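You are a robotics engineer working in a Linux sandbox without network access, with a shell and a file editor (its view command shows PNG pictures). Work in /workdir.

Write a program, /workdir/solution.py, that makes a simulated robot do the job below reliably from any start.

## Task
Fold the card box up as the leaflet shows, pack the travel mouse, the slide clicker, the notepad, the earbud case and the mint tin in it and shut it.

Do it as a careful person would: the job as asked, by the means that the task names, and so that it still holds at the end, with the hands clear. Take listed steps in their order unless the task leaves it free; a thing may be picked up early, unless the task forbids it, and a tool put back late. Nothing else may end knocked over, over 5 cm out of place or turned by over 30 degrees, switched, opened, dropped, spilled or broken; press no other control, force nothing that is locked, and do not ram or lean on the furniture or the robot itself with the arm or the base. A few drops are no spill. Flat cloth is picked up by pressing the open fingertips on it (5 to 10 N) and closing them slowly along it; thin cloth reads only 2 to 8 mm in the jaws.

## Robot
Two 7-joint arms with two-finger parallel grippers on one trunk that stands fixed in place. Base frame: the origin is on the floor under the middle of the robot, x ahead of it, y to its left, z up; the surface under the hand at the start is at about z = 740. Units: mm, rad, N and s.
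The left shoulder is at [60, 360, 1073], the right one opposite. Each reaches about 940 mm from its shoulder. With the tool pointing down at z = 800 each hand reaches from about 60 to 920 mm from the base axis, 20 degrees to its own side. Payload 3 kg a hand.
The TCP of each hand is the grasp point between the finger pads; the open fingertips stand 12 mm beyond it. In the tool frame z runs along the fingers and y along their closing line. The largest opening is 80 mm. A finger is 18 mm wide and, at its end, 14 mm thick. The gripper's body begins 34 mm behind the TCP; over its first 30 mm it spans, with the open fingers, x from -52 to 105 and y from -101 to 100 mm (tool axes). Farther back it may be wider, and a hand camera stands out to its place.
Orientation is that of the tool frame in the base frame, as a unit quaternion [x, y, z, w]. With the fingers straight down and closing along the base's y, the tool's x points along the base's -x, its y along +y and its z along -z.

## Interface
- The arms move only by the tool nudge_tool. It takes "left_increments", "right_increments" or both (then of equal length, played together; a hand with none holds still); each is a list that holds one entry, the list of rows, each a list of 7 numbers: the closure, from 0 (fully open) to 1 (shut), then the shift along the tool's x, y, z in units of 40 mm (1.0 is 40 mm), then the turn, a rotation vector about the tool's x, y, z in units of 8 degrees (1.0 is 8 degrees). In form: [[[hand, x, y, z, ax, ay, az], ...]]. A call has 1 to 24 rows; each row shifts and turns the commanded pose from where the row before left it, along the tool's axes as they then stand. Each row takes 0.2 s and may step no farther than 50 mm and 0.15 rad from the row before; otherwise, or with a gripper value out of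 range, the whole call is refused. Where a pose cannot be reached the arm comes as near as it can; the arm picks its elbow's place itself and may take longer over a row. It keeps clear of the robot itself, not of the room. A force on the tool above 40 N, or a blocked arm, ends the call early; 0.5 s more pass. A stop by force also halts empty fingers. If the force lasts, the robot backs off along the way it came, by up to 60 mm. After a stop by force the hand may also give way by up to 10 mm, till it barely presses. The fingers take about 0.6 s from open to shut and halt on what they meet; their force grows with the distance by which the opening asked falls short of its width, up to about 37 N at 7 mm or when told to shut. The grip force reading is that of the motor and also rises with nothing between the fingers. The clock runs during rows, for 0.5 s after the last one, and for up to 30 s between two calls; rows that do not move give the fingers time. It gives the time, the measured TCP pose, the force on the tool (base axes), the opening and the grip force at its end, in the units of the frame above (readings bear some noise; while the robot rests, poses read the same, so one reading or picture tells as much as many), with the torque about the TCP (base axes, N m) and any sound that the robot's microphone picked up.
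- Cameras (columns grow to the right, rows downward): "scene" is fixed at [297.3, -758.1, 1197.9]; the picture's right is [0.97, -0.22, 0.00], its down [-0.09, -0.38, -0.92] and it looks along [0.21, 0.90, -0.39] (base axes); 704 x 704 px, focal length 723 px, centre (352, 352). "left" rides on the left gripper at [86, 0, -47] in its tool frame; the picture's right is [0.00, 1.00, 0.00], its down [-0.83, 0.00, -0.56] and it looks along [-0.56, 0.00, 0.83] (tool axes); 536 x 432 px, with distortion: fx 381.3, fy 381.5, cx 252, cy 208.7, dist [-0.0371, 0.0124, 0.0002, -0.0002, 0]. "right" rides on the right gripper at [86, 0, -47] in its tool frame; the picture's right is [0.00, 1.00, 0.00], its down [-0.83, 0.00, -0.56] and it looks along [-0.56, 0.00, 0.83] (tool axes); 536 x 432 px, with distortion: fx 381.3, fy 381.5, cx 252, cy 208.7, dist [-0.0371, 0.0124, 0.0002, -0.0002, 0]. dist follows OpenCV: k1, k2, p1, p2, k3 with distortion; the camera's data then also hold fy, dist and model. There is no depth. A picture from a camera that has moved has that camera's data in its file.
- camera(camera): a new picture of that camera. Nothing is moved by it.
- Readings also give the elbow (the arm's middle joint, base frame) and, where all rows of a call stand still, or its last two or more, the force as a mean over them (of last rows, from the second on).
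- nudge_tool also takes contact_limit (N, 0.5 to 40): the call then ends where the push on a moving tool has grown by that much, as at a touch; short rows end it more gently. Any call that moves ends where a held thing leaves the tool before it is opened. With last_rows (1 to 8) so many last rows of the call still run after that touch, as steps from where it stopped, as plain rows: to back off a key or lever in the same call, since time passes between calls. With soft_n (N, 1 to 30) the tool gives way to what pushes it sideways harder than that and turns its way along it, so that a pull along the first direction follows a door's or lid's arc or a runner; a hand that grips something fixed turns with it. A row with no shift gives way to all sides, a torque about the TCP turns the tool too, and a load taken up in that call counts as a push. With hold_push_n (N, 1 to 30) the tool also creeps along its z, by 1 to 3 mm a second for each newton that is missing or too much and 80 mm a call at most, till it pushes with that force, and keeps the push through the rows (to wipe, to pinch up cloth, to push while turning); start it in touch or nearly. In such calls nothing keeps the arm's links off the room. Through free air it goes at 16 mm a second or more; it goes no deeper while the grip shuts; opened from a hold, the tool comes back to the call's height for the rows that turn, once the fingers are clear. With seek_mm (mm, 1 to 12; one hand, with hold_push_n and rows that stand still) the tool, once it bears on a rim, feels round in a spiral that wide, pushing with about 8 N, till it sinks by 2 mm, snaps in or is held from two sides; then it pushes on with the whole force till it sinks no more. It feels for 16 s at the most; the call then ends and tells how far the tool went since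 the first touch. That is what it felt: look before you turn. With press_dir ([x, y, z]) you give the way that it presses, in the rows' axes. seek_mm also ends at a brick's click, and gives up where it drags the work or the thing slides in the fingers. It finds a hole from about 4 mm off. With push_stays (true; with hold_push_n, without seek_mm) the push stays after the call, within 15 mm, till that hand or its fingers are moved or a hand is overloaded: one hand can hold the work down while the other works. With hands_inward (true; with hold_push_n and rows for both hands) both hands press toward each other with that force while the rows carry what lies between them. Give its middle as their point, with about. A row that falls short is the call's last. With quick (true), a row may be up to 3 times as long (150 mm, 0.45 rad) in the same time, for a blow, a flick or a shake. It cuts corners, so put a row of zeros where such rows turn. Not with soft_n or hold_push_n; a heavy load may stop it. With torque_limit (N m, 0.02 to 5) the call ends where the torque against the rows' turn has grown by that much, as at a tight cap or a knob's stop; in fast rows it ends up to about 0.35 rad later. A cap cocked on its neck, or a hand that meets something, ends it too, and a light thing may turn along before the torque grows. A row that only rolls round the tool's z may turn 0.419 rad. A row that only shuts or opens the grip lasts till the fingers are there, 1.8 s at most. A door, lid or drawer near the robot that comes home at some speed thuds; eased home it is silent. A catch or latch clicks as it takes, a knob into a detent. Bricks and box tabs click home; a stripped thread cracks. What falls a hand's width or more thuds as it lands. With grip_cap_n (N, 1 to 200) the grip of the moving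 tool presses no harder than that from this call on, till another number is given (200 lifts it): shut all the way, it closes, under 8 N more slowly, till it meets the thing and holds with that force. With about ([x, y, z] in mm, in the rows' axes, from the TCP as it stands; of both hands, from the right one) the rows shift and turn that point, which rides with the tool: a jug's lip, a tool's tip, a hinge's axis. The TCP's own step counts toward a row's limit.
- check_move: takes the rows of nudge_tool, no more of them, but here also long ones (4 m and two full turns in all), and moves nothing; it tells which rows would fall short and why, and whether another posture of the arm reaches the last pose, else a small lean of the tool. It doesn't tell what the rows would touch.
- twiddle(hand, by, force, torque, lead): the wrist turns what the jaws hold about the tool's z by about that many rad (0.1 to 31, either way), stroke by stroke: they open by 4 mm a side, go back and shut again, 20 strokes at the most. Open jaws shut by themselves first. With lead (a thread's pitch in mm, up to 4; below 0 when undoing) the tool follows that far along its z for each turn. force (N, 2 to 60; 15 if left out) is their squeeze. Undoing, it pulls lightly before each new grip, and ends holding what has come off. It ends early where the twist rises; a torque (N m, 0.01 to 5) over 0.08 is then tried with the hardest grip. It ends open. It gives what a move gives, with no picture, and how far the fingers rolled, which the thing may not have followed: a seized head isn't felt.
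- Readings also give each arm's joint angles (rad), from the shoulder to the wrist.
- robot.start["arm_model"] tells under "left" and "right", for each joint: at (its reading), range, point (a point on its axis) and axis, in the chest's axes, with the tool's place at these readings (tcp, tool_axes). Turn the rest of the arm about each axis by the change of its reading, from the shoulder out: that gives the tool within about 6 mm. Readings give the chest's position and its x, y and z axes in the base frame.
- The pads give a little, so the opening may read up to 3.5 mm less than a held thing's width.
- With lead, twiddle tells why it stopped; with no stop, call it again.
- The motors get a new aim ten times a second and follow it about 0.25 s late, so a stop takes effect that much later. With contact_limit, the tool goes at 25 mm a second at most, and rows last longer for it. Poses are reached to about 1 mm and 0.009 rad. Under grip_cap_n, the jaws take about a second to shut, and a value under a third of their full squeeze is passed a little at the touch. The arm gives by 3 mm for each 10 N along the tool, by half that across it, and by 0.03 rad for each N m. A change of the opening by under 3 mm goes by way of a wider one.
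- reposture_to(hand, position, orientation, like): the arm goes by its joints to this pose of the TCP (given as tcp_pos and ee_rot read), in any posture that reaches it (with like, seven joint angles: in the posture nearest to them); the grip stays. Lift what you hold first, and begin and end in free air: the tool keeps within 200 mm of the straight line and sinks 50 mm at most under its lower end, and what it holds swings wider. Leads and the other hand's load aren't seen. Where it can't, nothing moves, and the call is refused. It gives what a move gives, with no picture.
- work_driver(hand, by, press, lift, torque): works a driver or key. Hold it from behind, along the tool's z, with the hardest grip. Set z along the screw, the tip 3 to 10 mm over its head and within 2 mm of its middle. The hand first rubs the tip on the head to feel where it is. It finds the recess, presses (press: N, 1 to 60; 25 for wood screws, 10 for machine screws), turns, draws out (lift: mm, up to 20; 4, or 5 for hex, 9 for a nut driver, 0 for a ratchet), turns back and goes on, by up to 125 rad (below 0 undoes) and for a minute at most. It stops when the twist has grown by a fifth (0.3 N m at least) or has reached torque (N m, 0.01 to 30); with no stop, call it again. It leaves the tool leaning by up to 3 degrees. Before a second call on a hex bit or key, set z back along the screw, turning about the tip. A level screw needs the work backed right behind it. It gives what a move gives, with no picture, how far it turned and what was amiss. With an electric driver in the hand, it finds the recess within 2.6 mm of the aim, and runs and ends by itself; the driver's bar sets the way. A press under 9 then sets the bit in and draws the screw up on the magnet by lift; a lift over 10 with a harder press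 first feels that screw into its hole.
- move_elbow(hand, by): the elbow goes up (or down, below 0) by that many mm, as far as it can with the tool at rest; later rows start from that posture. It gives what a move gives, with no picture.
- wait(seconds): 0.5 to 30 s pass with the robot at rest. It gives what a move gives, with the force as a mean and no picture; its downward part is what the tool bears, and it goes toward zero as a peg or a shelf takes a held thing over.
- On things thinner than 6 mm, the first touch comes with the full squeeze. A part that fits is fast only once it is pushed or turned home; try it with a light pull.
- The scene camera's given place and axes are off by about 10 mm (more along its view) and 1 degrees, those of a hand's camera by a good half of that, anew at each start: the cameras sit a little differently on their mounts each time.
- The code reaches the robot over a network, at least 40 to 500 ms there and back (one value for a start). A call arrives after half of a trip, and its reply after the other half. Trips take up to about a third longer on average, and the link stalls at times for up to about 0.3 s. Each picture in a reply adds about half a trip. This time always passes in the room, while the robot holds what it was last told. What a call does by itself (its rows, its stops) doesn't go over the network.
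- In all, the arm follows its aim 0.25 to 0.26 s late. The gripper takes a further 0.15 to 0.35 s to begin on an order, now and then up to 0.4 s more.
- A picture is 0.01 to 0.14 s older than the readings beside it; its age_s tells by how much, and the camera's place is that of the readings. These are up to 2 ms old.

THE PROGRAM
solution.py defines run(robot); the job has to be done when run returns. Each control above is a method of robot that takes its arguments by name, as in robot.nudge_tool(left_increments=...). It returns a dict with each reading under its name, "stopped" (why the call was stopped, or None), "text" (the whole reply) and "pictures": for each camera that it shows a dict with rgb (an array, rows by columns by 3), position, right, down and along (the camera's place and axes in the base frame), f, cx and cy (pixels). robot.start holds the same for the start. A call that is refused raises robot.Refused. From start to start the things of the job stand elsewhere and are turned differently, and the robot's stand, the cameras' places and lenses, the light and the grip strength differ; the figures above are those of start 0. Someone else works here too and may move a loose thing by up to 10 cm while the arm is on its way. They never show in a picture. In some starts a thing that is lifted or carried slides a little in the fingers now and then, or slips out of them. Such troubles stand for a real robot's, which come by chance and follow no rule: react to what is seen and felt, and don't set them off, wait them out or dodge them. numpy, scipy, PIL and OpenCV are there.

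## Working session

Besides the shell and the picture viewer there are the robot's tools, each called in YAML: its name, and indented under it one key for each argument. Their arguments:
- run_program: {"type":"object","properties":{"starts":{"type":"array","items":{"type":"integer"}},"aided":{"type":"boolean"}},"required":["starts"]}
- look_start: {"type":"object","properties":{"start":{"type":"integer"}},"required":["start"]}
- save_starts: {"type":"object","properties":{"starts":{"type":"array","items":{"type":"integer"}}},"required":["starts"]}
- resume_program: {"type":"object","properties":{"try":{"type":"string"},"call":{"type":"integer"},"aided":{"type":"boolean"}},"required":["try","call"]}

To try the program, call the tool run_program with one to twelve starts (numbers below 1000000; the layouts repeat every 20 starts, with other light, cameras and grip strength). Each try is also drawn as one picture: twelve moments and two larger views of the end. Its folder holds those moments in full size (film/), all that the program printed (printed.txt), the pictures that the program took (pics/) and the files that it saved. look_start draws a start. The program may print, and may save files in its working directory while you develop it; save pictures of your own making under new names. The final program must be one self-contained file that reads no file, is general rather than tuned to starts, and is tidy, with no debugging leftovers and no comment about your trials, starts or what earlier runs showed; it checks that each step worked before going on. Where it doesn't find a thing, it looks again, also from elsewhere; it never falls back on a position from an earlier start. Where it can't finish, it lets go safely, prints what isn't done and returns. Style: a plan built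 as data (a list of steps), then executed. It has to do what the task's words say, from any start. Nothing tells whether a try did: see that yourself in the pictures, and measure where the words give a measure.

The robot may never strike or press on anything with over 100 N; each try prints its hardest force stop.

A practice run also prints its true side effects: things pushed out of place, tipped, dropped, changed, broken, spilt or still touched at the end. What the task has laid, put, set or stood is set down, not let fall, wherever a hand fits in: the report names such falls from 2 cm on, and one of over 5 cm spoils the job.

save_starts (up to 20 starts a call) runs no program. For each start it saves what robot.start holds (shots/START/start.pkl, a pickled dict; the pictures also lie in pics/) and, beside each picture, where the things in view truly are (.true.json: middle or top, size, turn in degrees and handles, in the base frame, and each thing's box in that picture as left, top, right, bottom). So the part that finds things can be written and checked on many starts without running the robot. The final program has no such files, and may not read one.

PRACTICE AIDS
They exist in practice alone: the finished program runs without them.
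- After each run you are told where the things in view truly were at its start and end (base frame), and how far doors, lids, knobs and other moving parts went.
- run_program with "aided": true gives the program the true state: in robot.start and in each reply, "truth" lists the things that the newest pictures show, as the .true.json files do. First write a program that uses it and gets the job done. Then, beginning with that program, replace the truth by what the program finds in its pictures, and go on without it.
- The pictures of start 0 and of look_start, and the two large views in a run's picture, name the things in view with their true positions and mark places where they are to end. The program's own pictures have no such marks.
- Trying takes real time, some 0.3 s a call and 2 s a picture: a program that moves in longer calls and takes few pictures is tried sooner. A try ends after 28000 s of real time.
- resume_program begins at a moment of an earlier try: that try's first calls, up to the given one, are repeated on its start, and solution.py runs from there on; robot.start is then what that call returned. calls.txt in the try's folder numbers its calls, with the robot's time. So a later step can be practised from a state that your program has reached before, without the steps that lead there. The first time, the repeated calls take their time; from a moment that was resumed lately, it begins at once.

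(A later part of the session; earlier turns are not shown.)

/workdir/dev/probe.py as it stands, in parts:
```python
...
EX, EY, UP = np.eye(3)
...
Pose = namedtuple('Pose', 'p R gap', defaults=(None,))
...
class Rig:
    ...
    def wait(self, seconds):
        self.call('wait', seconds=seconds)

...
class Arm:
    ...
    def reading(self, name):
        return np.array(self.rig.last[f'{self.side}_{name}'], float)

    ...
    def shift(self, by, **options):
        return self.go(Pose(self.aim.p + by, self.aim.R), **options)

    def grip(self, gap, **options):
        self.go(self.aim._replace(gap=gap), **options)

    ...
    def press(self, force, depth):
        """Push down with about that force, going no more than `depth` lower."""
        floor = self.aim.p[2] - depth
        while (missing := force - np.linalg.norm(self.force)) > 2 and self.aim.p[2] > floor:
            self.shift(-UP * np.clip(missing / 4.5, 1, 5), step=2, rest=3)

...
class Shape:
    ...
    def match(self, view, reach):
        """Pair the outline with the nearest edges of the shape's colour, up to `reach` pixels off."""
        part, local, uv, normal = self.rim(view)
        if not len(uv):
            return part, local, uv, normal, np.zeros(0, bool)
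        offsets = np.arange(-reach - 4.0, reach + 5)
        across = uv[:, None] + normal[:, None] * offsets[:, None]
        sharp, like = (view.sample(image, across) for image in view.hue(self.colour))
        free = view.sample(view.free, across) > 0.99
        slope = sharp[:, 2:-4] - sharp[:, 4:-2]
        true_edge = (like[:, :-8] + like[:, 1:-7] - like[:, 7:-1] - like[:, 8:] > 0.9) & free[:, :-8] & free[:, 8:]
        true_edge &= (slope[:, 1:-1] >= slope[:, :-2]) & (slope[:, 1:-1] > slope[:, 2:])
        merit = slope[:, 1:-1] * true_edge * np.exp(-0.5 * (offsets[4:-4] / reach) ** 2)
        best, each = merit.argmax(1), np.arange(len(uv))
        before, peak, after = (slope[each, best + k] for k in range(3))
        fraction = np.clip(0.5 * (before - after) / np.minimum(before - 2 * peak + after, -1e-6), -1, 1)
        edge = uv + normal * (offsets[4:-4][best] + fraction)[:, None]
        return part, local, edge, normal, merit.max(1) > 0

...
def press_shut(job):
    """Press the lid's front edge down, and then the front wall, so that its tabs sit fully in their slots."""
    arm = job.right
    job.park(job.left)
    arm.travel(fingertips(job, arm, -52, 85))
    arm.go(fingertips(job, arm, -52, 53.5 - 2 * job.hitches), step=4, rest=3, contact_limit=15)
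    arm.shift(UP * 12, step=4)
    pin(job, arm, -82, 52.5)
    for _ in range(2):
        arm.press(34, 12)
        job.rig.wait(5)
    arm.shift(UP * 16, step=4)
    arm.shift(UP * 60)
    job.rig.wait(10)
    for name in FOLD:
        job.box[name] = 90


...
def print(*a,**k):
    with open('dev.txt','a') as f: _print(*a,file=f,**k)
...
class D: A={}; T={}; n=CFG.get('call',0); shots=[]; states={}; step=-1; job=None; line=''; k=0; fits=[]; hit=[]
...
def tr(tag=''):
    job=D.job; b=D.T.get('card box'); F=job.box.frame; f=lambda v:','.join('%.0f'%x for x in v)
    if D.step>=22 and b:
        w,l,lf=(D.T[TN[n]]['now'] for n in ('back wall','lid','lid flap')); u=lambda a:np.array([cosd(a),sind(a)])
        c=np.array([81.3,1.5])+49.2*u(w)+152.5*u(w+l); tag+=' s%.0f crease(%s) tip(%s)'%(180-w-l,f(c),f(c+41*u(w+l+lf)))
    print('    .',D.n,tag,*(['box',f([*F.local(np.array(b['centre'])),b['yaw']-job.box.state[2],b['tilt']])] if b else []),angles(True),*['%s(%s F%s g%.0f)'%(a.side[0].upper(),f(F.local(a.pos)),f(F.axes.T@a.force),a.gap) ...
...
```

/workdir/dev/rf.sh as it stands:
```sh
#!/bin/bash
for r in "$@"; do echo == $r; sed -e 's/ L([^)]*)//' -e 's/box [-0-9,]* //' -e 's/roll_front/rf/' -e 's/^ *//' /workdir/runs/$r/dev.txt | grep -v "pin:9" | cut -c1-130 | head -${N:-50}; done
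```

```bash
cd /workdir && cat > dev/x.py <<'EOF'

def extra(job):
    left,right=job.left,job.right; D.step=10; D.A={}
    b=D.T['card box']
    for a in (left,right): a.aim=Pose(a.pos,a.ori,a.gap)
    job.box.state[:3]=*b['centre'][:2],b['yaw']; tr('start'); g=lambda:'grip%.1f gap%.1f'%(right.reading('grip_force'),right.gap)
    print(g())
    right.aim=Pose(right.pos-UP*right.force[2]*0.3-right.force*(0.15,0.15,0),right.ori,0)
    right.grip(0,rest=3,grip_cap_n=3); print(g())
    for _ in range(4):
        right.press(35,10); job.rig.wait(6); tr('wait '+g())
EOF
python3 dev/build.py from=092_start124:10 last=10 trace=10 retry=0 extra=dev/x.py
```

```text
resume 092_start124 call 221 t 514.0
```

resume_program:
  try: "091_start124"
  call: 281
  aided: true

```text
start 124: the program ran to its end; ended at 668 s after 6 calls; force stops 0; side effects: desk box front is still touched; desk box inner is still touched; desk box lid is still touched; desk box roll is still touched; picture: runs/097_start124/film.png
truly, at the start (base frame, mm): card box middle [561.0, 140.0, 741.0], turned 10.0 degrees; travel mouse middle [594.0, -280.0, 754.0], turned -89.0 degrees; card box inside top [560.0, 141.0, 743.0], turned 10.0 degrees; slide clicker middle [479.0, -246.0, 749.0], turned -133.0 degrees; notepad middle [767.0, -244.0, 750.0], turned -78.0 degrees; earbud case middle [742.0, -151.0, 751.0], turned 31.0 degrees; mint tin middle [600.0, -126.0, 749.0], turned 99.0 degrees; blue bag roll middle [505.0, -425.0, 822.0], turned -90.0 degrees; black bag roll middle [600.0, -425.0, 822.0], turned -90.0 degrees; card box front wall middle [580.0, 35.0, 741.0], turned to -0.0 degrees (shut 90.0, open 0.0); card box left front ear middle [461.0, 12.0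, 741.0], turned to -0.0 degrees (shut 90.0, open 0.0); card box left side middle [441.0, 118.0, 741.0], turned to 0.0 degrees (shut 90.0, open 0.0); green bag roll middle [695.0, -425.0, 822.0], turned -90.0 degrees; card box wall top middle [585.0, 8.0, 741.0], turned to -0.0 degrees (shut 90.0, open 0.0); card box inner wall middle [590.0, -19.0, 741.0], turned to 0.0 degrees (shut 90.0, open 0.0); rod middle [600.0, -513.0, 760.0], turned -90.0 degrees
truly, at the end (base frame, mm): card box middle [521.0, 63.0, 742.0], turned 1.0 degrees; card box inside top [521.0, 64.0, 743.0], turned 1.0 degrees; slide clicker middle [479.0, -246.0, 749.0], turned -133.0 degrees; earbud case middle [742.0, -151.0, 751.0], turned 31.0 degrees; mint tin middle [600.0, -126.0, 749.0], turned 99.0 degrees; card box front wall middle [522.0, -19.0, 766.0], turned to 90.3 degrees (shut 90.0, open 0.0); card box inner wall middle [522.0, -13.0, 769.0], turned to 114.2 degrees (shut 90.0, open 0.0); card box wall top middle [522.0, -15.0, 792.0], turned to 65.7 degrees (shut 90.0, open 0.0); card box lid middle [519.0, 270.0, 741.0], turned to 0.4 degrees (shut 90.0, open 0.0); card box lid flap middle [518.0, 366.0, 741.0], turned to 0.2 degrees (shut 90.0, open 0.0); card box left front ear middle [454.0, -16.0, 767.0], turned to 89.8 degrees (shut 90.0, open 0.0); card box left lid wing middle [408.0, 272.0, 742.0], turned to 0.5 degrees (shut 90.0, open 0.0); card box right lid wing middle [630.0, 274.0, 742.0], turned to 1.0 degrees (shut 90.0, open 0.0); card box left side middle [424.0, 62.0, 766.0], turned to 88.2 degrees (shut 90.0, open 0.0); card box back wall middle [520.0, 169.0, 742.0], turned to -0.6 degrees (shut 90.0, open 0.0); card box left back ear middle [450.0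, 143.0, 767.0], turned to 84.2 degrees (shut 90.0, open 0.0)
truly, parts that move: card box front wall turns from 90 (shut) to 0 (open) degrees: -0 at the start, -0 to 90.5 on the way, 90.3 at the end; card box left front ear turns from 90 (shut) to 0 (open) degrees: -0 at the start, -0 to 90 on the way, 89.8 at the end; card box left side turns from 90 (shut) to 0 (open) degrees: 0 at the start, 0 to 88.2 on the way, 88.2 at the end; card box wall top turns from 90 (shut) to 0 (open) degrees: -0 at the start, -0 to 65.7 on the way, 65.7 at the end; card box inner wall turns from 90 (shut) to 0 (open) degrees: 0 at the start, 0 to 118.1 on the way, 114.2 at the end; card box lid turns from 90 (shut) to 0 (open) degrees: 0.4 at the start, 0.4 to 0.4 on the way, 0.4 at the end; card box lid flap turns from 90 (shut) to 0 (open) degrees: 0.2 at the start, 0.2 to 0.2 on the way, 0.2 at the end; card box left lid wing turns from 90 (shut) to 0 (open) degrees: 0.5 at the start, 0.5 to 0.5 on the way, 0.5 at the end
 step 10 hitches []
```

```bash
cd /workdir; N=40 dev/rf.sh $(ls runs | tail -1); cp dev/final_091.py solution.py
```

```text
== 097_start124
. 221 start FW90 wt62 iw118 ns88 nfe90 nbe84 fs85 ffe86 fbe85 R(3,-78,21 F-5,-9,33 g9)
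grip24.2 gap8.8
. 222 extra:2040  R(3,-78,21 F-3,-8,34 g9)
grip24.2 gap8.8
. 223 wait grip24.5 gap8.8  R(3,-78,21 F-3,-8,33 g9)
. 224 wait grip24.2 gap8.8 wt63 iw116 R(3,-78,20 F-2,-9,33 g9)
. 225 wait grip24.3 gap8.8  R(4,-78,20 F-3,-8,32 g9)
. 226 extra:2042  R(4,-78,20 F-4,-9,36 g9)
. 227 wait grip24.3 gap8.8 wt66 iw114 R(4,-78,20 F-3,-8,36 g9)
end t=668 real 36 table 740.1 FW90 wt66 iw114 ns88 nfe90 nbe84 fs85 ffe86 fbe85
```

```bash
cd /workdir && python3 - <<'EOF'
s=open('/workdir/dev/x.py').read()
s=s.replace("right.grip(0,rest=3,grip_cap_n=3); print(g())","right.grip(12,grip_cap_n=8); print(g()); right.grip(0,rest=2); print(g())")
open('/workdir/dev/x.py','w').write(s)
EOF
python3 dev/build.py from=092_start124:10 last=10 trace=10 retry=0 extra=dev/x.py
```

```text
resume 092_start124 call 221 t 514.0
```

resume_program:
  try: "091_start124"
  call: 281
  aided: true

```text
start 124: the program ran to its end; ended at 643 s after 3 calls; force stops 1, the hardest at 45 N; side effects: desk box front is still touched; desk box inner is still touched; desk box lid is still touched; desk box roll is still touched; picture: runs/098_start124/film.png
truly, at the start (base frame, mm): card box middle [561.0, 140.0, 741.0], turned 10.0 degrees; travel mouse middle [594.0, -280.0, 754.0], turned -89.0 degrees; card box inside top [560.0, 141.0, 743.0], turned 10.0 degrees; slide clicker middle [479.0, -246.0, 749.0], turned -133.0 degrees; notepad middle [767.0, -244.0, 750.0], turned -78.0 degrees; earbud case middle [742.0, -151.0, 751.0], turned 31.0 degrees; mint tin middle [600.0, -126.0, 749.0], turned 99.0 degrees; blue bag roll middle [505.0, -425.0, 822.0], turned -90.0 degrees; black bag roll middle [600.0, -425.0, 822.0], turned -90.0 degrees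; card box front wall middle [580.0, 35.0, 741.0], turned to -0.0 degrees (shut 90.0, open 0.0); card box left front ear middle [461.0, 12.0, 741.0], turned to -0.0 degrees (shut 90.0, open 0.0); card box left side middle [441.0, 118.0, 741.0], turned to 0.0 degrees (shut 90.0, open 0.0); green bag roll middle [695.0, -425.0, 822.0], turned -90.0 degrees; card box wall top middle [585.0, 8.0, 741.0], turned to -0.0 degrees (shut 90.0, open 0.0); card box inner wall middle [590.0, -19.0, 741.0], turned to 0.0 degrees (shut 90.0, open 0.0); rod middle [600.0, -513.0, 760.0], turned -90.0 degrees
truly, at the end (base frame, mm): card box middle [522.0, 62.0, 742.0], turned 0.0 degrees; card box inside top [522.0, 64.0, 743.0], turned 0.0 degrees; slide clicker middle [479.0, -246.0, 749.0], turned -133.0 degrees; mint tin middle [600.0, -126.0, 749.0], turned 99.0 degrees; card box front wall middle [522.0, -19.0, 766.0], turned to 90.5 degrees (shut 90.0, open 0.0); card box inner wall middle [522.0, -13.0, 770.0], turned to 118.4 degrees (shut 90.0, open 0.0); card box wall top middle [522.0, -16.0, 792.0], turned to 61.1 degrees (shut 90.0, open 0.0); card box lid middle [520.0, 269.0, 741.0], turned to 0.2 degrees (shut 90.0, open 0.0); card box lid flap middle [519.0, 366.0, 742.0], turned to 0.2 degrees (shut 90.0, open 0.0); card box left front ear middle [454.0, -17.0, 767.0], turned to 90.0 degrees (shut 90.0, open 0.0); card box left lid wing middle [409.0, 272.0, 742.0], turned to 0.5 degrees (shut 90.0, open 0.0); card box right lid wing middle [631.0, 273.0, 742.0], turned to 1.1 degrees (shut 90.0, open 0.0); card box left side middle [424.0, 61.0, 766.0], turned to 88.0 degrees (shut 90.0, open 0.0); card box back wall middle [521.0, 168.0, 742.0], turned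 to -0.3 degrees (shut 90.0, open 0.0); card box left back ear middle [451.0, 143.0, 767.0], turned to 84.3 degrees (shut 90.0, open 0.0); box leaflet middle [880.0, 115.0, 873.0], turned -91.0 degrees
truly, parts that move: card box front wall turns from 90 (shut) to 0 (open) degrees: -0 at the start, -0 to 90.5 on the way, 90.5 at the end; card box left front ear turns from 90 (shut) to 0 (open) degrees: -0 at the start, -0 to 90 on the way, 90 at the end; card box left side turns from 90 (shut) to 0 (open) degrees: 0 at the start, 0 to 88 on the way, 88 at the end; card box wall top turns from 90 (shut) to 0 (open) degrees: -0 at the start, -0 to 61.5 on the way, 61.1 at the end; card box inner wall turns from 90 (shut) to 0 (open) degrees: 0 at the start, 0 to 119.4 on the way, 118.4 at the end; card box lid turns from 90 (shut) to 0 (open) degrees: 0.4 at the start, 0 to 0.4 on the way, 0.2 at the end; card box lid flap turns from 90 (shut) to 0 (open) degrees: 0.2 at the start, 0.2 to 0.2 on the way, 0.2 at the end; card box left lid wing turns from 90 (shut) to 0 (open) degrees: 0.5 at the start, 0.5 to 0.5 on the way, 0.5 at the end
 286, in press
    self.shift(-UP * np.clip(missing / 4.5, 1, 5), step=2, rest=3)
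    ~~~~~~~~~~^^^^^^^^^^^^^^^^^^^^^^^^^^^^^^^^^^^^^^^^^^^^^^^^^^^^
  File "solution.py", line 224, in shift
    return self.go(Pose(self.aim.p + by, self.aim.R), **options)
           ~~~~~~~^^^^^^^^^^^^^^^^^^^^^^^^^^^^^^^^^^^^^^^^^^^^^^
  File "solution.py", line 221, in go
    return self.rig.play({self: way}, **options)
           ~~~~~~~~~~~~~^^^^^^^^^^^^^^^^^^^^^^^^
  File "solution.py", line 178, in play
    raise Hitch(stopped)
<run_path>.Hitch: stopped in row 3 (right hand): the force on the tool passed its limit at 45 N (the readings are from after the stop); the commanded pose is now the measured one

 step 10 hitches []
```

```bash
cd /workdir; N=40 dev/rf.sh $(ls runs | tail -1); cp dev/final_091.py solution.py
```

```text
== 098_start124
. 221 start FW90 wt62 iw118 ns88 nfe90 nbe84 fs85 ffe86 fbe85 R(3,-78,21 F-5,-9,33 g9)
grip24.2 gap8.8
. 222 extra:2040 wt60 R(3,-77,21 F0,2,1 g12)
grip1.6 gap12.3
. 223 extra:2040  R(3,-78,21 F-1,-1,2 g9)
grip22.3 gap8.8
! 224 extra:2042 row 3 (right hand): the force on the tool passed its limit at 45
. 224 extra:2042 wt61 R(4,-78,21 F-1,-2,5 g9)
end t=643 real 7 table 740.1 FW90 wt61 iw118 ns88 nfe90 nbe84 fs85 ffe86 fbe85
```

```bash
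cd /workdir && python3 - <<'EOF'
s=open('/workdir/dev/x.py').read()
s=s.replace("right.grip(12,grip_cap_n=8); print(g()); right.grip(0,rest=2); print(g())","right.shift(UP*12,step=4,rest=1); right.grip(right.gap-0.5,rest=2,grip_cap_n=200); print(g())").replace("range(4)","range(3)").replace("press(35,10)","press(35,20)")
open('/workdir/dev/x.py','w').write(s)
EOF
python3 dev/build.py from=092_start124:10 last=10 trace=10 retry=0 extra=dev/x.py
```

```text
resume 092_start124 call 221 t 514.0
```

resume_program:
  try: "091_start124"
  call: 281
  aided: true

```text
start 124: the program ran to its end; ended at 670 s after 10 calls; force stops 0; side effects: desk box front is still touched; desk box inner is still touched; desk box lid is still touched; desk box roll is still touched; picture: runs/099_start124/film.png
truly, at the start (base frame, mm): card box middle [561.0, 140.0, 741.0], turned 10.0 degrees; travel mouse middle [594.0, -280.0, 754.0], turned -89.0 degrees; card box inside top [560.0, 141.0, 743.0], turned 10.0 degrees; slide clicker middle [479.0, -246.0, 749.0], turned -133.0 degrees; notepad middle [767.0, -244.0, 750.0], turned -78.0 degrees; earbud case middle [742.0, -151.0, 751.0], turned 31.0 degrees; mint tin middle [600.0, -126.0, 749.0], turned 99.0 degrees; blue bag roll middle [505.0, -425.0, 822.0], turned -90.0 degrees; black bag roll middle [600.0, -425.0, 822.0], turned -90.0 degrees; card box front wall middle [580.0, 35.0, 741.0], turned to -0.0 degrees (shut 90.0, open 0.0); card box left front ear middle [461.0, 12.0, 741.0], turned to -0.0 degrees (shut 90.0, open 0.0); card box left side middle [441.0, 118.0, 741.0], turned to 0.0 degrees (shut 90.0, open 0.0); green bag roll middle [695.0, -425.0, 822.0], turned -90.0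 degrees; card box wall top middle [585.0, 8.0, 741.0], turned to -0.0 degrees (shut 90.0, open 0.0); card box inner wall middle [590.0, -19.0, 741.0], turned to 0.0 degrees (shut 90.0, open 0.0); rod middle [600.0, -513.0, 760.0], turned -90.0 degrees
truly, at the end (base frame, mm): card box middle [521.0, 63.0, 742.0], turned 1.0 degrees; card box inside top [521.0, 64.0, 743.0], turned 1.0 degrees; slide clicker middle [479.0, -246.0, 749.0], turned -133.0 degrees; earbud case middle [742.0, -151.0, 751.0], turned 31.0 degrees; mint tin middle [600.0, -126.0, 749.0], turned 99.0 degrees; card box front wall middle [522.0, -19.0, 766.0], turned to 90.4 degrees (shut 90.0, open 0.0); card box inner wall middle [522.0, -13.0, 769.0], turned to 116.5 degrees (shut 90.0, open 0.0); card box wall top middle [522.0, -16.0, 792.0], turned to 63.2 degrees (shut 90.0, open 0.0); card box lid middle [519.0, 270.0, 741.0], turned to 0.4 degrees (shut 90.0, open 0.0); card box lid flap middle [518.0, 366.0, 741.0], turned to 0.2 degrees (shut 90.0, open 0.0); card box left front ear middle [454.0, -16.0, 767.0], turned to 89.8 degrees (shut 90.0, open 0.0); card box left lid wing middle [408.0, 272.0, 742.0], turned to 0.5 degrees (shut 90.0, open 0.0); card box right lid wing middle [630.0, 274.0, 742.0], turned to 1.0 degrees (shut 90.0, open 0.0); card box left side middle [424.0, 62.0, 766.0], turned to 88.1 degrees (shut 90.0, open 0.0); card box back wall middle [520.0, 169.0, 742.0], turned to -0.6 degrees (shut 90.0, open 0.0); card box left back ear middle [450.0, 143.0, 767.0], turned to 84.2 degrees (shut 90.0, open 0.0)
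truly, parts that move: card box front wall turns from 90 (shut) to 0 (open) degrees: -0 at the start, -0 to 90.5 on the way, 90.4 at the end; card box left front ear turns from 90 (shut) to 0 (open) degrees: -0 at the start, -0 to 90 on the way, 89.8 at the end; card box left side turns from 90 (shut) to 0 (open) degrees: 0 at the start, 0 to 88.1 on the way, 88.1 at the end; card box wall top turns from 90 (shut) to 0 (open) degrees: -0 at the start, -0 to 63.2 on the way, 63.2 at the end; card box inner wall turns from 90 (shut) to 0 (open) degrees: 0 at the start, 0 to 118.1 on the way, 116.5 at the end; card box lid turns from 90 (shut) to 0 (open) degrees: 0.4 at the start, 0.4 to 0.4 on the way, 0.4 at the end; card box lid flap turns from 90 (shut) to 0 (open) degrees: 0.2 at the start, 0.2 to 0.2 on the way, 0.2 at the end; card box left lid wing turns from 90 (shut) to 0 (open) degrees: 0.5 at the start, 0.5 to 0.5 on the way, 0.5 at the end
 step 10 hitches []
```

```bash
cd /workdir; N=40 dev/rf.sh $(ls runs | tail -1); cp dev/final_091.py solution.py
```

```text
== 099_start124
. 221 start FW90 wt62 iw118 ns88 nfe90 nbe84 fs85 ffe86 fbe85 R(3,-78,21 F-5,-9,33 g9)
grip24.2 gap8.8
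. 222 extra:2040  R(3,-78,21 F6,-2,9 g9)
. 223 extra:2040  R(3,-78,21 F1,0,0 g9)
grip24.4 gap8.8
. 224 extra:2042  R(3,-78,21 F-0,-5,18 g9)
. 225 extra:2042  R(3,-78,21 F-5,-8,27 g9)
. 226 extra:2042  R(3,-78,21 F-2,-7,29 g9)
. 227 extra:2042  R(3,-78,21 F-5,-9,32 g9)
. 228 wait grip23.9 gap8.8  R(3,-78,21 F-3,-9,31 g9)
. 229 extra:2042  R(3,-78,21 F-5,-9,35 g9)
. 230 wait grip24.1 gap8.8  R(3,-78,20 F-5,-10,34 g9)
. 231 wait grip24.5 gap8.8 wt63 iw116 R(4,-78,20 F-4,-9,33 g9)
end t=670 real 36 table 740.1 FW90 wt63 iw116 ns88 nfe90 nbe84 fs85 ffe86 fbe85
```

```bash
cd /workdir && python3 - <<'EOF'
s=open('/workdir/dev/x.py').read()
s=s.replace("right.grip(right.gap-0.5,rest=2,grip_cap_n=200)","right.grip(12,rest=2,grip_cap_n=200)")
open('/workdir/dev/x.py','w').write(s)
EOF
python3 dev/build.py from=092_start124:10 last=10 trace=10 retry=0 extra=dev/x.py
```

```text
resume 092_start124 call 221 t 514.0
```

resume_program:
  try: "091_start124"
  call: 281
  aided: true

```text
start 124: the program ran to its end; ended at 670 s after 10 calls; force stops 0; side effects: desk box front is still touched; desk box inner is still touched; desk box lid is still touched; desk box roll is still touched; picture: runs/100_start124/film.png
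truly, at the start (base frame, mm): card box middle [561.0, 140.0, 741.0], turned 10.0 degrees; travel mouse middle [594.0, -280.0, 754.0], turned -89.0 degrees; card box inside top [560.0, 141.0, 743.0], turned 10.0 degrees; slide clicker middle [479.0, -246.0, 749.0], turned -133.0 degrees; notepad middle [767.0, -244.0, 750.0], turned -78.0 degrees; earbud case middle [742.0, -151.0, 751.0], turned 31.0 degrees; mint tin middle [600.0, -126.0, 749.0], turned 99.0 degrees; blue bag roll middle [505.0, -425.0, 822.0], turned -90.0 degrees; black bag roll middle [600.0, -425.0, 822.0], turned -90.0 degrees; card box front wall middle [580.0, 35.0, 741.0], turned to -0.0 degrees (shut 90.0, open 0.0); card box left front ear middle [461.0, 12.0, 741.0], turned to -0.0 degrees (shut 90.0, open 0.0); card box left side middle [441.0, 118.0, 741.0], turned to 0.0 degrees (shut 90.0, open 0.0); green bag roll middle [695.0, -425.0, 822.0], turned -90.0 degrees; card box wall top middle [585.0, 8.0, 741.0], turned to -0.0 degrees (shut 90.0, open 0.0); card box inner wall middle [590.0, -19.0, 741.0], turned to 0.0 degrees (shut 90.0, open 0.0); rod middle [600.0, -513.0, 760.0], turned -90.0 degrees
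truly, at the end (base frame, mm): card box middle [521.0, 62.0, 741.0], turned 1.0 degrees; card box inside top [521.0, 64.0, 743.0], turned 1.0 degrees; slide clicker middle [479.0, -246.0, 749.0], turned -133.0 degrees; earbud case middle [742.0, -151.0, 751.0], turned 31.0 degrees; mint tin middle [600.0, -126.0, 749.0], turned 99.0 degrees; card box front wall middle [522.0, -19.0, 766.0], turned to 89.8 degrees (shut 90.0, open 0.0); card box inner wall middle [522.0, -11.0, 769.0], turned to 106.0 degrees (shut 90.0, open 0.0); card box wall top middle [522.0, -16.0, 792.0], turned to 69.8 degrees (shut 90.0, open 0.0); card box lid middle [519.0, 270.0, 741.0], turned to 0.0 degrees (shut 90.0, open 0.0); card box lid flap middle [518.0, 366.0, 741.0], turned to 0.2 degrees (shut 90.0, open 0.0); card box left front ear middle [454.0, -17.0, 767.0], turned to 89.6 degrees (shut 90.0, open 0.0); card box left lid wing middle [408.0, 272.0, 742.0], turned to 0.5 degrees (shut 90.0, open 0.0); card box right lid wing middle [630.0, 274.0, 742.0], turned to 1.0 degrees (shut 90.0, open 0.0); card box left side middle [424.0, 61.0, 766.0], turned to 88.3 degrees (shut 90.0, open 0.0); card box back wall middle [520.0, 169.0, 741.0], turned to -0.0 degrees (shut 90.0, open 0.0); card box left back ear middle [450.0, 143.0, 767.0], turned to 84.2 degrees (shut 90.0, open 0.0)
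truly, parts that move: card box front wall turns from 90 (shut) to 0 (open) degrees: -0 at the start, -0 to 90.5 on the way, 89.8 at the end; card box left front ear turns from 90 (shut) to 0 (open) degrees: -0 at the start, -0 to 90 on the way, 89.6 at the end; card box left side turns from 90 (shut) to 0 (open) degrees: 0 at the start, 0 to 88.3 on the way, 88.3 at the end; card box wall top turns from 90 (shut) to 0 (open) degrees: -0 at the start, -0 to 69.9 on the way, 69.8 at the end; card box inner wall turns from 90 (shut) to 0 (open) degrees: 0 at the start, 0 to 118.1 on the way, 106 at the end; card box lid turns from 90 (shut) to 0 (open) degrees: 0.4 at the start, 0 to 0.4 on the way, 0 at the end; card box lid flap turns from 90 (shut) to 0 (open) degrees: 0.2 at the start, 0.2 to 0.2 on the way, 0.2 at the end; card box left lid wing turns from 90 (shut) to 0 (open) degrees: 0.5 at the start, 0.5 to 0.5 on the way, 0.5 at the end
 step 10 hitches []
```

```bash
cd /workdir; N=40 dev/rf.sh $(ls runs | tail -1); cp dev/final_091.py solution.py
```

```text
== 100_start124
. 221 start FW90 wt62 iw118 ns88 nfe90 nbe84 fs85 ffe86 fbe85 R(3,-78,21 F-5,-9,33 g9)
grip24.2 gap8.8
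. 222 extra:2040  R(3,-78,21 F6,-2,9 g9)
. 223 extra:2040 wt59 R(3,-77,21 F0,2,1 g12)
grip1.3 gap12.3
. 224 extra:2042 wt67 iw109 R(3,-77,20 F-0,-0,17 g12)
. 225 extra:2042 wt70 iw106 R(3,-77,20 F-2,-3,25 g12)
. 226 extra:2042  R(3,-77,20 F-1,-4,29 g12)
. 227 extra:2042  R(3,-77,20 F-2,-3,31 g12)
. 228 extra:2042  R(3,-77,20 F-3,-4,34 g12)
. 229 wait grip1.9 gap12.4  R(3,-77,20 F-3,-3,33 g12)
. 230 wait grip2.6 gap12.5  R(3,-77,20 F-4,-4,35 g12)
. 231 wait grip2.4 gap12.5  R(4,-77,20 F-4,-4,35 g12)
end t=670 real 41 table 740.1 FW90 wt70 iw106 ns88 nfe90 nbe84 fs85 ffe86 fbe85
```

```bash
cd /workdir && python3 - <<'EOF'
s=open('/workdir/dev/x.py').read()
s=s.replace("right.grip(12,rest=2,grip_cap_n=200)","right.grip(right.gap+0.5,rest=2,grip_cap_n=200)").replace("range(3)","range(2)")
open('/workdir/dev/x.py','w').write(s)
EOF
python3 dev/build.py from=092_start124:10 last=10 trace=10 retry=0 extra=dev/x.py
```

```text
resume 092_start124 call 221 t 514.0
```

resume_program:
  try: "091_start124"
  call: 281
  aided: true

```text
start 124: the program ran to its end; ended at 664 s after 9 calls; force stops 0; side effects: desk box front is still touched; desk box inner is still touched; desk box lid is still touched; desk box roll is still touched; picture: runs/101_start124/film.png
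truly, at the start (base frame, mm): card box middle [561.0, 140.0, 741.0], turned 10.0 degrees; travel mouse middle [594.0, -280.0, 754.0], turned -89.0 degrees; card box inside top [560.0, 141.0, 743.0], turned 10.0 degrees; slide clicker middle [479.0, -246.0, 749.0], turned -133.0 degrees; notepad middle [767.0, -244.0, 750.0], turned -78.0 degrees; earbud case middle [742.0, -151.0, 751.0], turned 31.0 degrees; mint tin middle [600.0, -126.0, 749.0], turned 99.0 degrees; blue bag roll middle [505.0, -425.0, 822.0], turned -90.0 degrees; black bag roll middle [600.0, -425.0, 822.0], turned -90.0 degrees; card box front wall middle [580.0, 35.0, 741.0], turned to -0.0 degrees (shut 90.0, open 0.0); card box left front ear middle [461.0, 12.0, 741.0], turned to -0.0 degrees (shut 90.0, open 0.0); card box left side middle [441.0, 118.0, 741.0], turned to 0.0 degrees (shut 90.0, open 0.0); green bag roll middle [695.0, -425.0, 822.0], turned -90.0 degrees; card box wall top middle [585.0, 8.0, 741.0], turned to -0.0 degrees (shut 90.0, open 0.0); card box inner wall middle [590.0, -19.0, 741.0], turned to 0.0 degrees (shut 90.0, open 0.0); rod middle [600.0, -513.0, 760.0], turned -90.0 degrees
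truly, at the end (base frame, mm): card box middle [521.0, 62.0, 742.0], turned 1.0 degrees; card box inside top [521.0, 64.0, 743.0], turned 1.0 degrees; slide clicker middle [479.0, -246.0, 749.0], turned -133.0 degrees; earbud case middle [742.0, -151.0, 751.0], turned 31.0 degrees; mint tin middle [600.0, -126.0, 749.0], turned 99.0 degrees; card box front wall middle [522.0, -19.0, 766.0], turned to 89.8 degrees (shut 90.0, open 0.0); card box inner wall middle [522.0, -12.0, 769.0], turned to 108.3 degrees (shut 90.0, open 0.0); card box wall top middle [522.0, -16.0, 792.0], turned to 69.7 degrees (shut 90.0, open 0.0); card box lid middle [519.0, 270.0, 741.0], turned to 0.3 degrees (shut 90.0, open 0.0); card box lid flap middle [518.0, 366.0, 741.0], turned to 0.2 degrees (shut 90.0, open 0.0); card box left front ear middle [454.0, -17.0, 767.0], turned to 89.6 degrees (shut 90.0, open 0.0); card box left lid wing middle [408.0, 272.0, 742.0], turned to 0.5 degrees (shut 90.0, open 0.0); card box right lid wing middle [630.0, 274.0, 742.0], turned to 1.0 degrees (shut 90.0, open 0.0); card box left side middle [424.0, 61.0, 766.0], turned to 88.3 degrees (shut 90.0, open 0.0); card box back wall middle [520.0, 169.0, 742.0], turned to -0.4 degrees (shut 90.0, open 0.0); card box left back ear middle [450.0, 143.0, 767.0], turned to 84.2 degrees (shut 90.0, open 0.0)
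truly, parts that move: card box front wall turns from 90 (shut) to 0 (open) degrees: -0 at the start, -0 to 90.5 on the way, 89.8 at the end; card box left front ear turns from 90 (shut) to 0 (open) degrees: -0 at the start, -0 to 90 on the way, 89.6 at the end; card box left side turns from 90 (shut) to 0 (open) degrees: 0 at the start, 0 to 88.3 on the way, 88.3 at the end; card box wall top turns from 90 (shut) to 0 (open) degrees: -0 at the start, -0 to 69.7 on the way, 69.7 at the end; card box inner wall turns from 90 (shut) to 0 (open) degrees: 0 at the start, 0 to 119.8 on the way, 108.3 at the end; card box lid turns from 90 (shut) to 0 (open) degrees: 0.4 at the start, 0.2 to 0.4 on the way, 0.3 at the end; card box lid flap turns from 90 (shut) to 0 (open) degrees: 0.2 at the start, 0.2 to 0.2 on the way, 0.2 at the end; card box left lid wing turns from 90 (shut) to 0 (open) degrees: 0.5 at the start, 0.5 to 0.5 on the way, 0.5 at the end
 step 10 hitches []
```

```bash
cd /workdir; N=40 dev/rf.sh $(ls runs | tail -1); cp dev/final_091.py solution.py
```

```text
== 101_start124
. 221 start FW90 wt62 iw118 ns88 nfe90 nbe84 fs85 ffe86 fbe85 R(3,-78,21 F-5,-9,33 g9)
grip24.2 gap8.8
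. 222 extra:2040  R(3,-78,21 F6,-2,9 g9)
. 223 extra:2040 wt58 iw120 R(3,-77,21 F1,1,2 g10)
grip4.9 gap10.2
. 224 extra:2042  R(3,-78,21 F-0,-1,18 g10)
. 225 extra:2042 wt70 iw108 R(2,-78,20 F-2,-5,27 g11)
. 226 extra:2042  R(3,-78,20 F-4,-5,30 g11)
. 227 extra:2042  R(3,-78,20 F-4,-6,31 g11)
. 228 extra:2042  R(3,-78,20 F-6,-5,32 g11)
. 229 wait grip6.5 gap10.6  R(3,-78,20 F-5,-6,32 g11)
. 230 wait grip6.1 gap10.5  R(3,-77,20 F-4,-6,32 g10)
end t=664 real 29 table 740.1 FW90 wt70 iw108 ns88 nfe90 nbe84 fs85 ffe86 fbe85
```

```bash
cd /workdir && python3 - <<'EOF'
s=open('/workdir/dev/x.py').read()
s=s.replace("right.grip(right.gap+0.5,rest=2,grip_cap_n=200)","w=right.gap; right.grip(w+3,rest=1,grip_cap_n=200); right.grip(w-1.3,rest=2)")
s+="    if not job.rig.sounds: right.grip(0,rest=3); print(g()); right.press(35,20); job.rig.wait(6); tr('wait '+g())\n"
open('/workdir/dev/x.py','w').write(s)
EOF
python3 dev/build.py from=092_start124:10 last=10 trace=10 retry=0 extra=dev/x.py
```

```text
resume 092_start124 call 221 t 514.0
```

resume_program:
  try: "091_start124"
  call: 281
  aided: true

```text
start 124: the program ran to its end; ended at 669 s after 12 calls; force stops 0; side effects: desk box front is still touched; desk box inner is still touched; desk box lid is still touched; desk box roll is still touched; picture: runs/102_start124/film.png
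truly, at the start (base frame, mm): card box middle [561.0, 140.0, 741.0], turned 10.0 degrees; travel mouse middle [594.0, -280.0, 754.0], turned -89.0 degrees; card box inside top [560.0, 141.0, 743.0], turned 10.0 degrees; slide clicker middle [479.0, -246.0, 749.0], turned -133.0 degrees; notepad middle [767.0, -244.0, 750.0], turned -78.0 degrees; earbud case middle [742.0, -151.0, 751.0], turned 31.0 degrees; mint tin middle [600.0, -126.0, 749.0], turned 99.0 degrees; blue bag roll middle [505.0, -425.0, 822.0], turned -90.0 degrees; black bag roll middle [600.0, -425.0, 822.0], turned -90.0 degrees; card box front wall middle [580.0, 35.0, 741.0], turned to -0.0 degrees (shut 90.0, open 0.0); card box left front ear middle [461.0, 12.0, 741.0], turned to -0.0 degrees (shut 90.0, open 0.0); card box left side middle [441.0, 118.0, 741.0], turned to 0.0 degrees (shut 90.0, open 0.0); green bag roll middle [695.0, -425.0, 822.0], turned -90.0 degrees; card box wall top middle [585.0, 8.0, 741.0], turned to -0.0 degrees (shut 90.0, open 0.0); card box inner wall middle [590.0, -19.0, 741.0], turned to 0.0 degrees (shut 90.0, open 0.0); rod middle [600.0, -513.0, 760.0], turned -90.0 degrees
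truly, at the end (base frame, mm): card box middle [521.0, 63.0, 742.0], turned 1.0 degrees; card box inside top [521.0, 64.0, 743.0], turned 1.0 degrees; slide clicker middle [479.0, -246.0, 749.0], turned -133.0 degrees; earbud case middle [742.0, -151.0, 751.0], turned 31.0 degrees; mint tin middle [600.0, -126.0, 749.0], turned 99.0 degrees; card box front wall middle [522.0, -19.0, 766.0], turned to 89.5 degrees (shut 90.0, open 0.0); card box inner wall middle [522.0, -13.0, 766.0], turned to 91.4 degrees (shut 90.0, open 0.0); card box wall top middle [522.0, -16.0, 791.0], turned to 89.1 degrees (shut 90.0, open 0.0); card box lid middle [519.0, 270.0, 741.0], turned to 0.9 degrees (shut 90.0, open 0.0); card box lid flap middle [518.0, 366.0, 741.0], turned to 0.2 degrees (shut 90.0, open 0.0); card box left front ear middle [454.0, -17.0, 766.0], turned to 89.6 degrees (shut 90.0, open 0.0); card box left lid wing middle [408.0, 272.0, 742.0], turned to 0.5 degrees (shut 90.0, open 0.0); card box right lid wing middle [630.0, 274.0, 742.0], turned to 1.0 degrees (shut 90.0, open 0.0); card box left side middle [424.0, 62.0, 767.0], turned to 89.2 degrees (shut 90.0, open 0.0); card box back wall middle [520.0, 169.0, 742.0], turned to -1.2 degrees (shut 90.0, open 0.0); card box left back ear middle [451.0, 143.0, 767.0], turned to 84.2 degrees (shut 90.0, open 0.0)
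truly, parts that move: card box front wall turns from 90 (shut) to 0 (open) degrees: -0 at the start, -0 to 90.5 on the way, 89.5 at the end; card box left front ear turns from 90 (shut) to 0 (open) degrees: -0 at the start, -0 to 90 on the way, 89.6 at the end; card box left side turns from 90 (shut) to 0 (open) degrees: 0 at the start, 0 to 89.2 on the way, 89.2 at the end; card box wall top turns from 90 (shut) to 0 (open) degrees: -0 at the start, -0 to 89.1 on the way, 89.1 at the end; card box inner wall turns from 90 (shut) to 0 (open) degrees: 0 at the start, 0 to 119.7 on the way, 91.4 at the end; card box lid turns from 90 (shut) to 0 (open) degrees: 0.4 at the start, 0.2 to 0.9 on the way, 0.9 at the end; card box lid flap turns from 90 (shut) to 0 (open) degrees: 0.2 at the start, 0.2 to 0.2 on the way, 0.2 at the end; card box left lid wing turns from 90 (shut) to 0 (open) degrees: 0.5 at the start, 0.5 to 0.5 on the way, 0.5 at the end
 step 10 hitches []
```

```bash
cd /workdir; N=40 dev/rf.sh $(ls runs | tail -1); cp dev/final_091.py solution.py
```

```text
== 102_start124
. 221 start FW90 wt62 iw118 ns88 nfe90 nbe84 fs85 ffe86 fbe85 R(3,-78,21 F-5,-9,33 g9)
grip24.2 gap8.8
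. 222 extra:2040  R(3,-78,21 F6,-2,9 g9)
. 223 extra:2040 wt59 R(3,-77,21 F0,2,1 g12)
. 224 extra:2040 iw120 R(3,-78,21 F1,0,2 g9)
grip6.2 gap9.1
. 225 extra:2042 wt60 R(3,-78,21 F0,-4,19 g9)
. 226 extra:2042 wt63 iw116 R(3,-78,20 F1,-7,27 g9)
. 227 extra:2042 wt67 iw112 R(3,-78,20 F-3,-6,30 g10)
. 228 extra:2042 wt72 iw108 R(3,-78,20 F-3,-8,29 g10)
. 229 extra:2042 wt77 iw103 R(3,-78,19 F-4,-7,32 g10)
! 230 extra:2042  heard: click, click
. 230 extra:2042 wt81 iw99 R(3,-78,19 F-5,-7,33 g10)
. 231 wait grip8.5 gap9.5 wt85 iw96 R(4,-78,18 F-3,-7,31 g10)
. 232 extra:2042  R(4,-78,18 F-1,-8,32 g10)
. 233 wait grip8.0 gap9.5 wt89 iw91 R(4,-78,17 F-1,-7,32 g10)
end t=668 real 34 table 740.1 FW90 wt89 iw91 ns89 nfe90 nbe84 fs85 ffe86 fbe85
```

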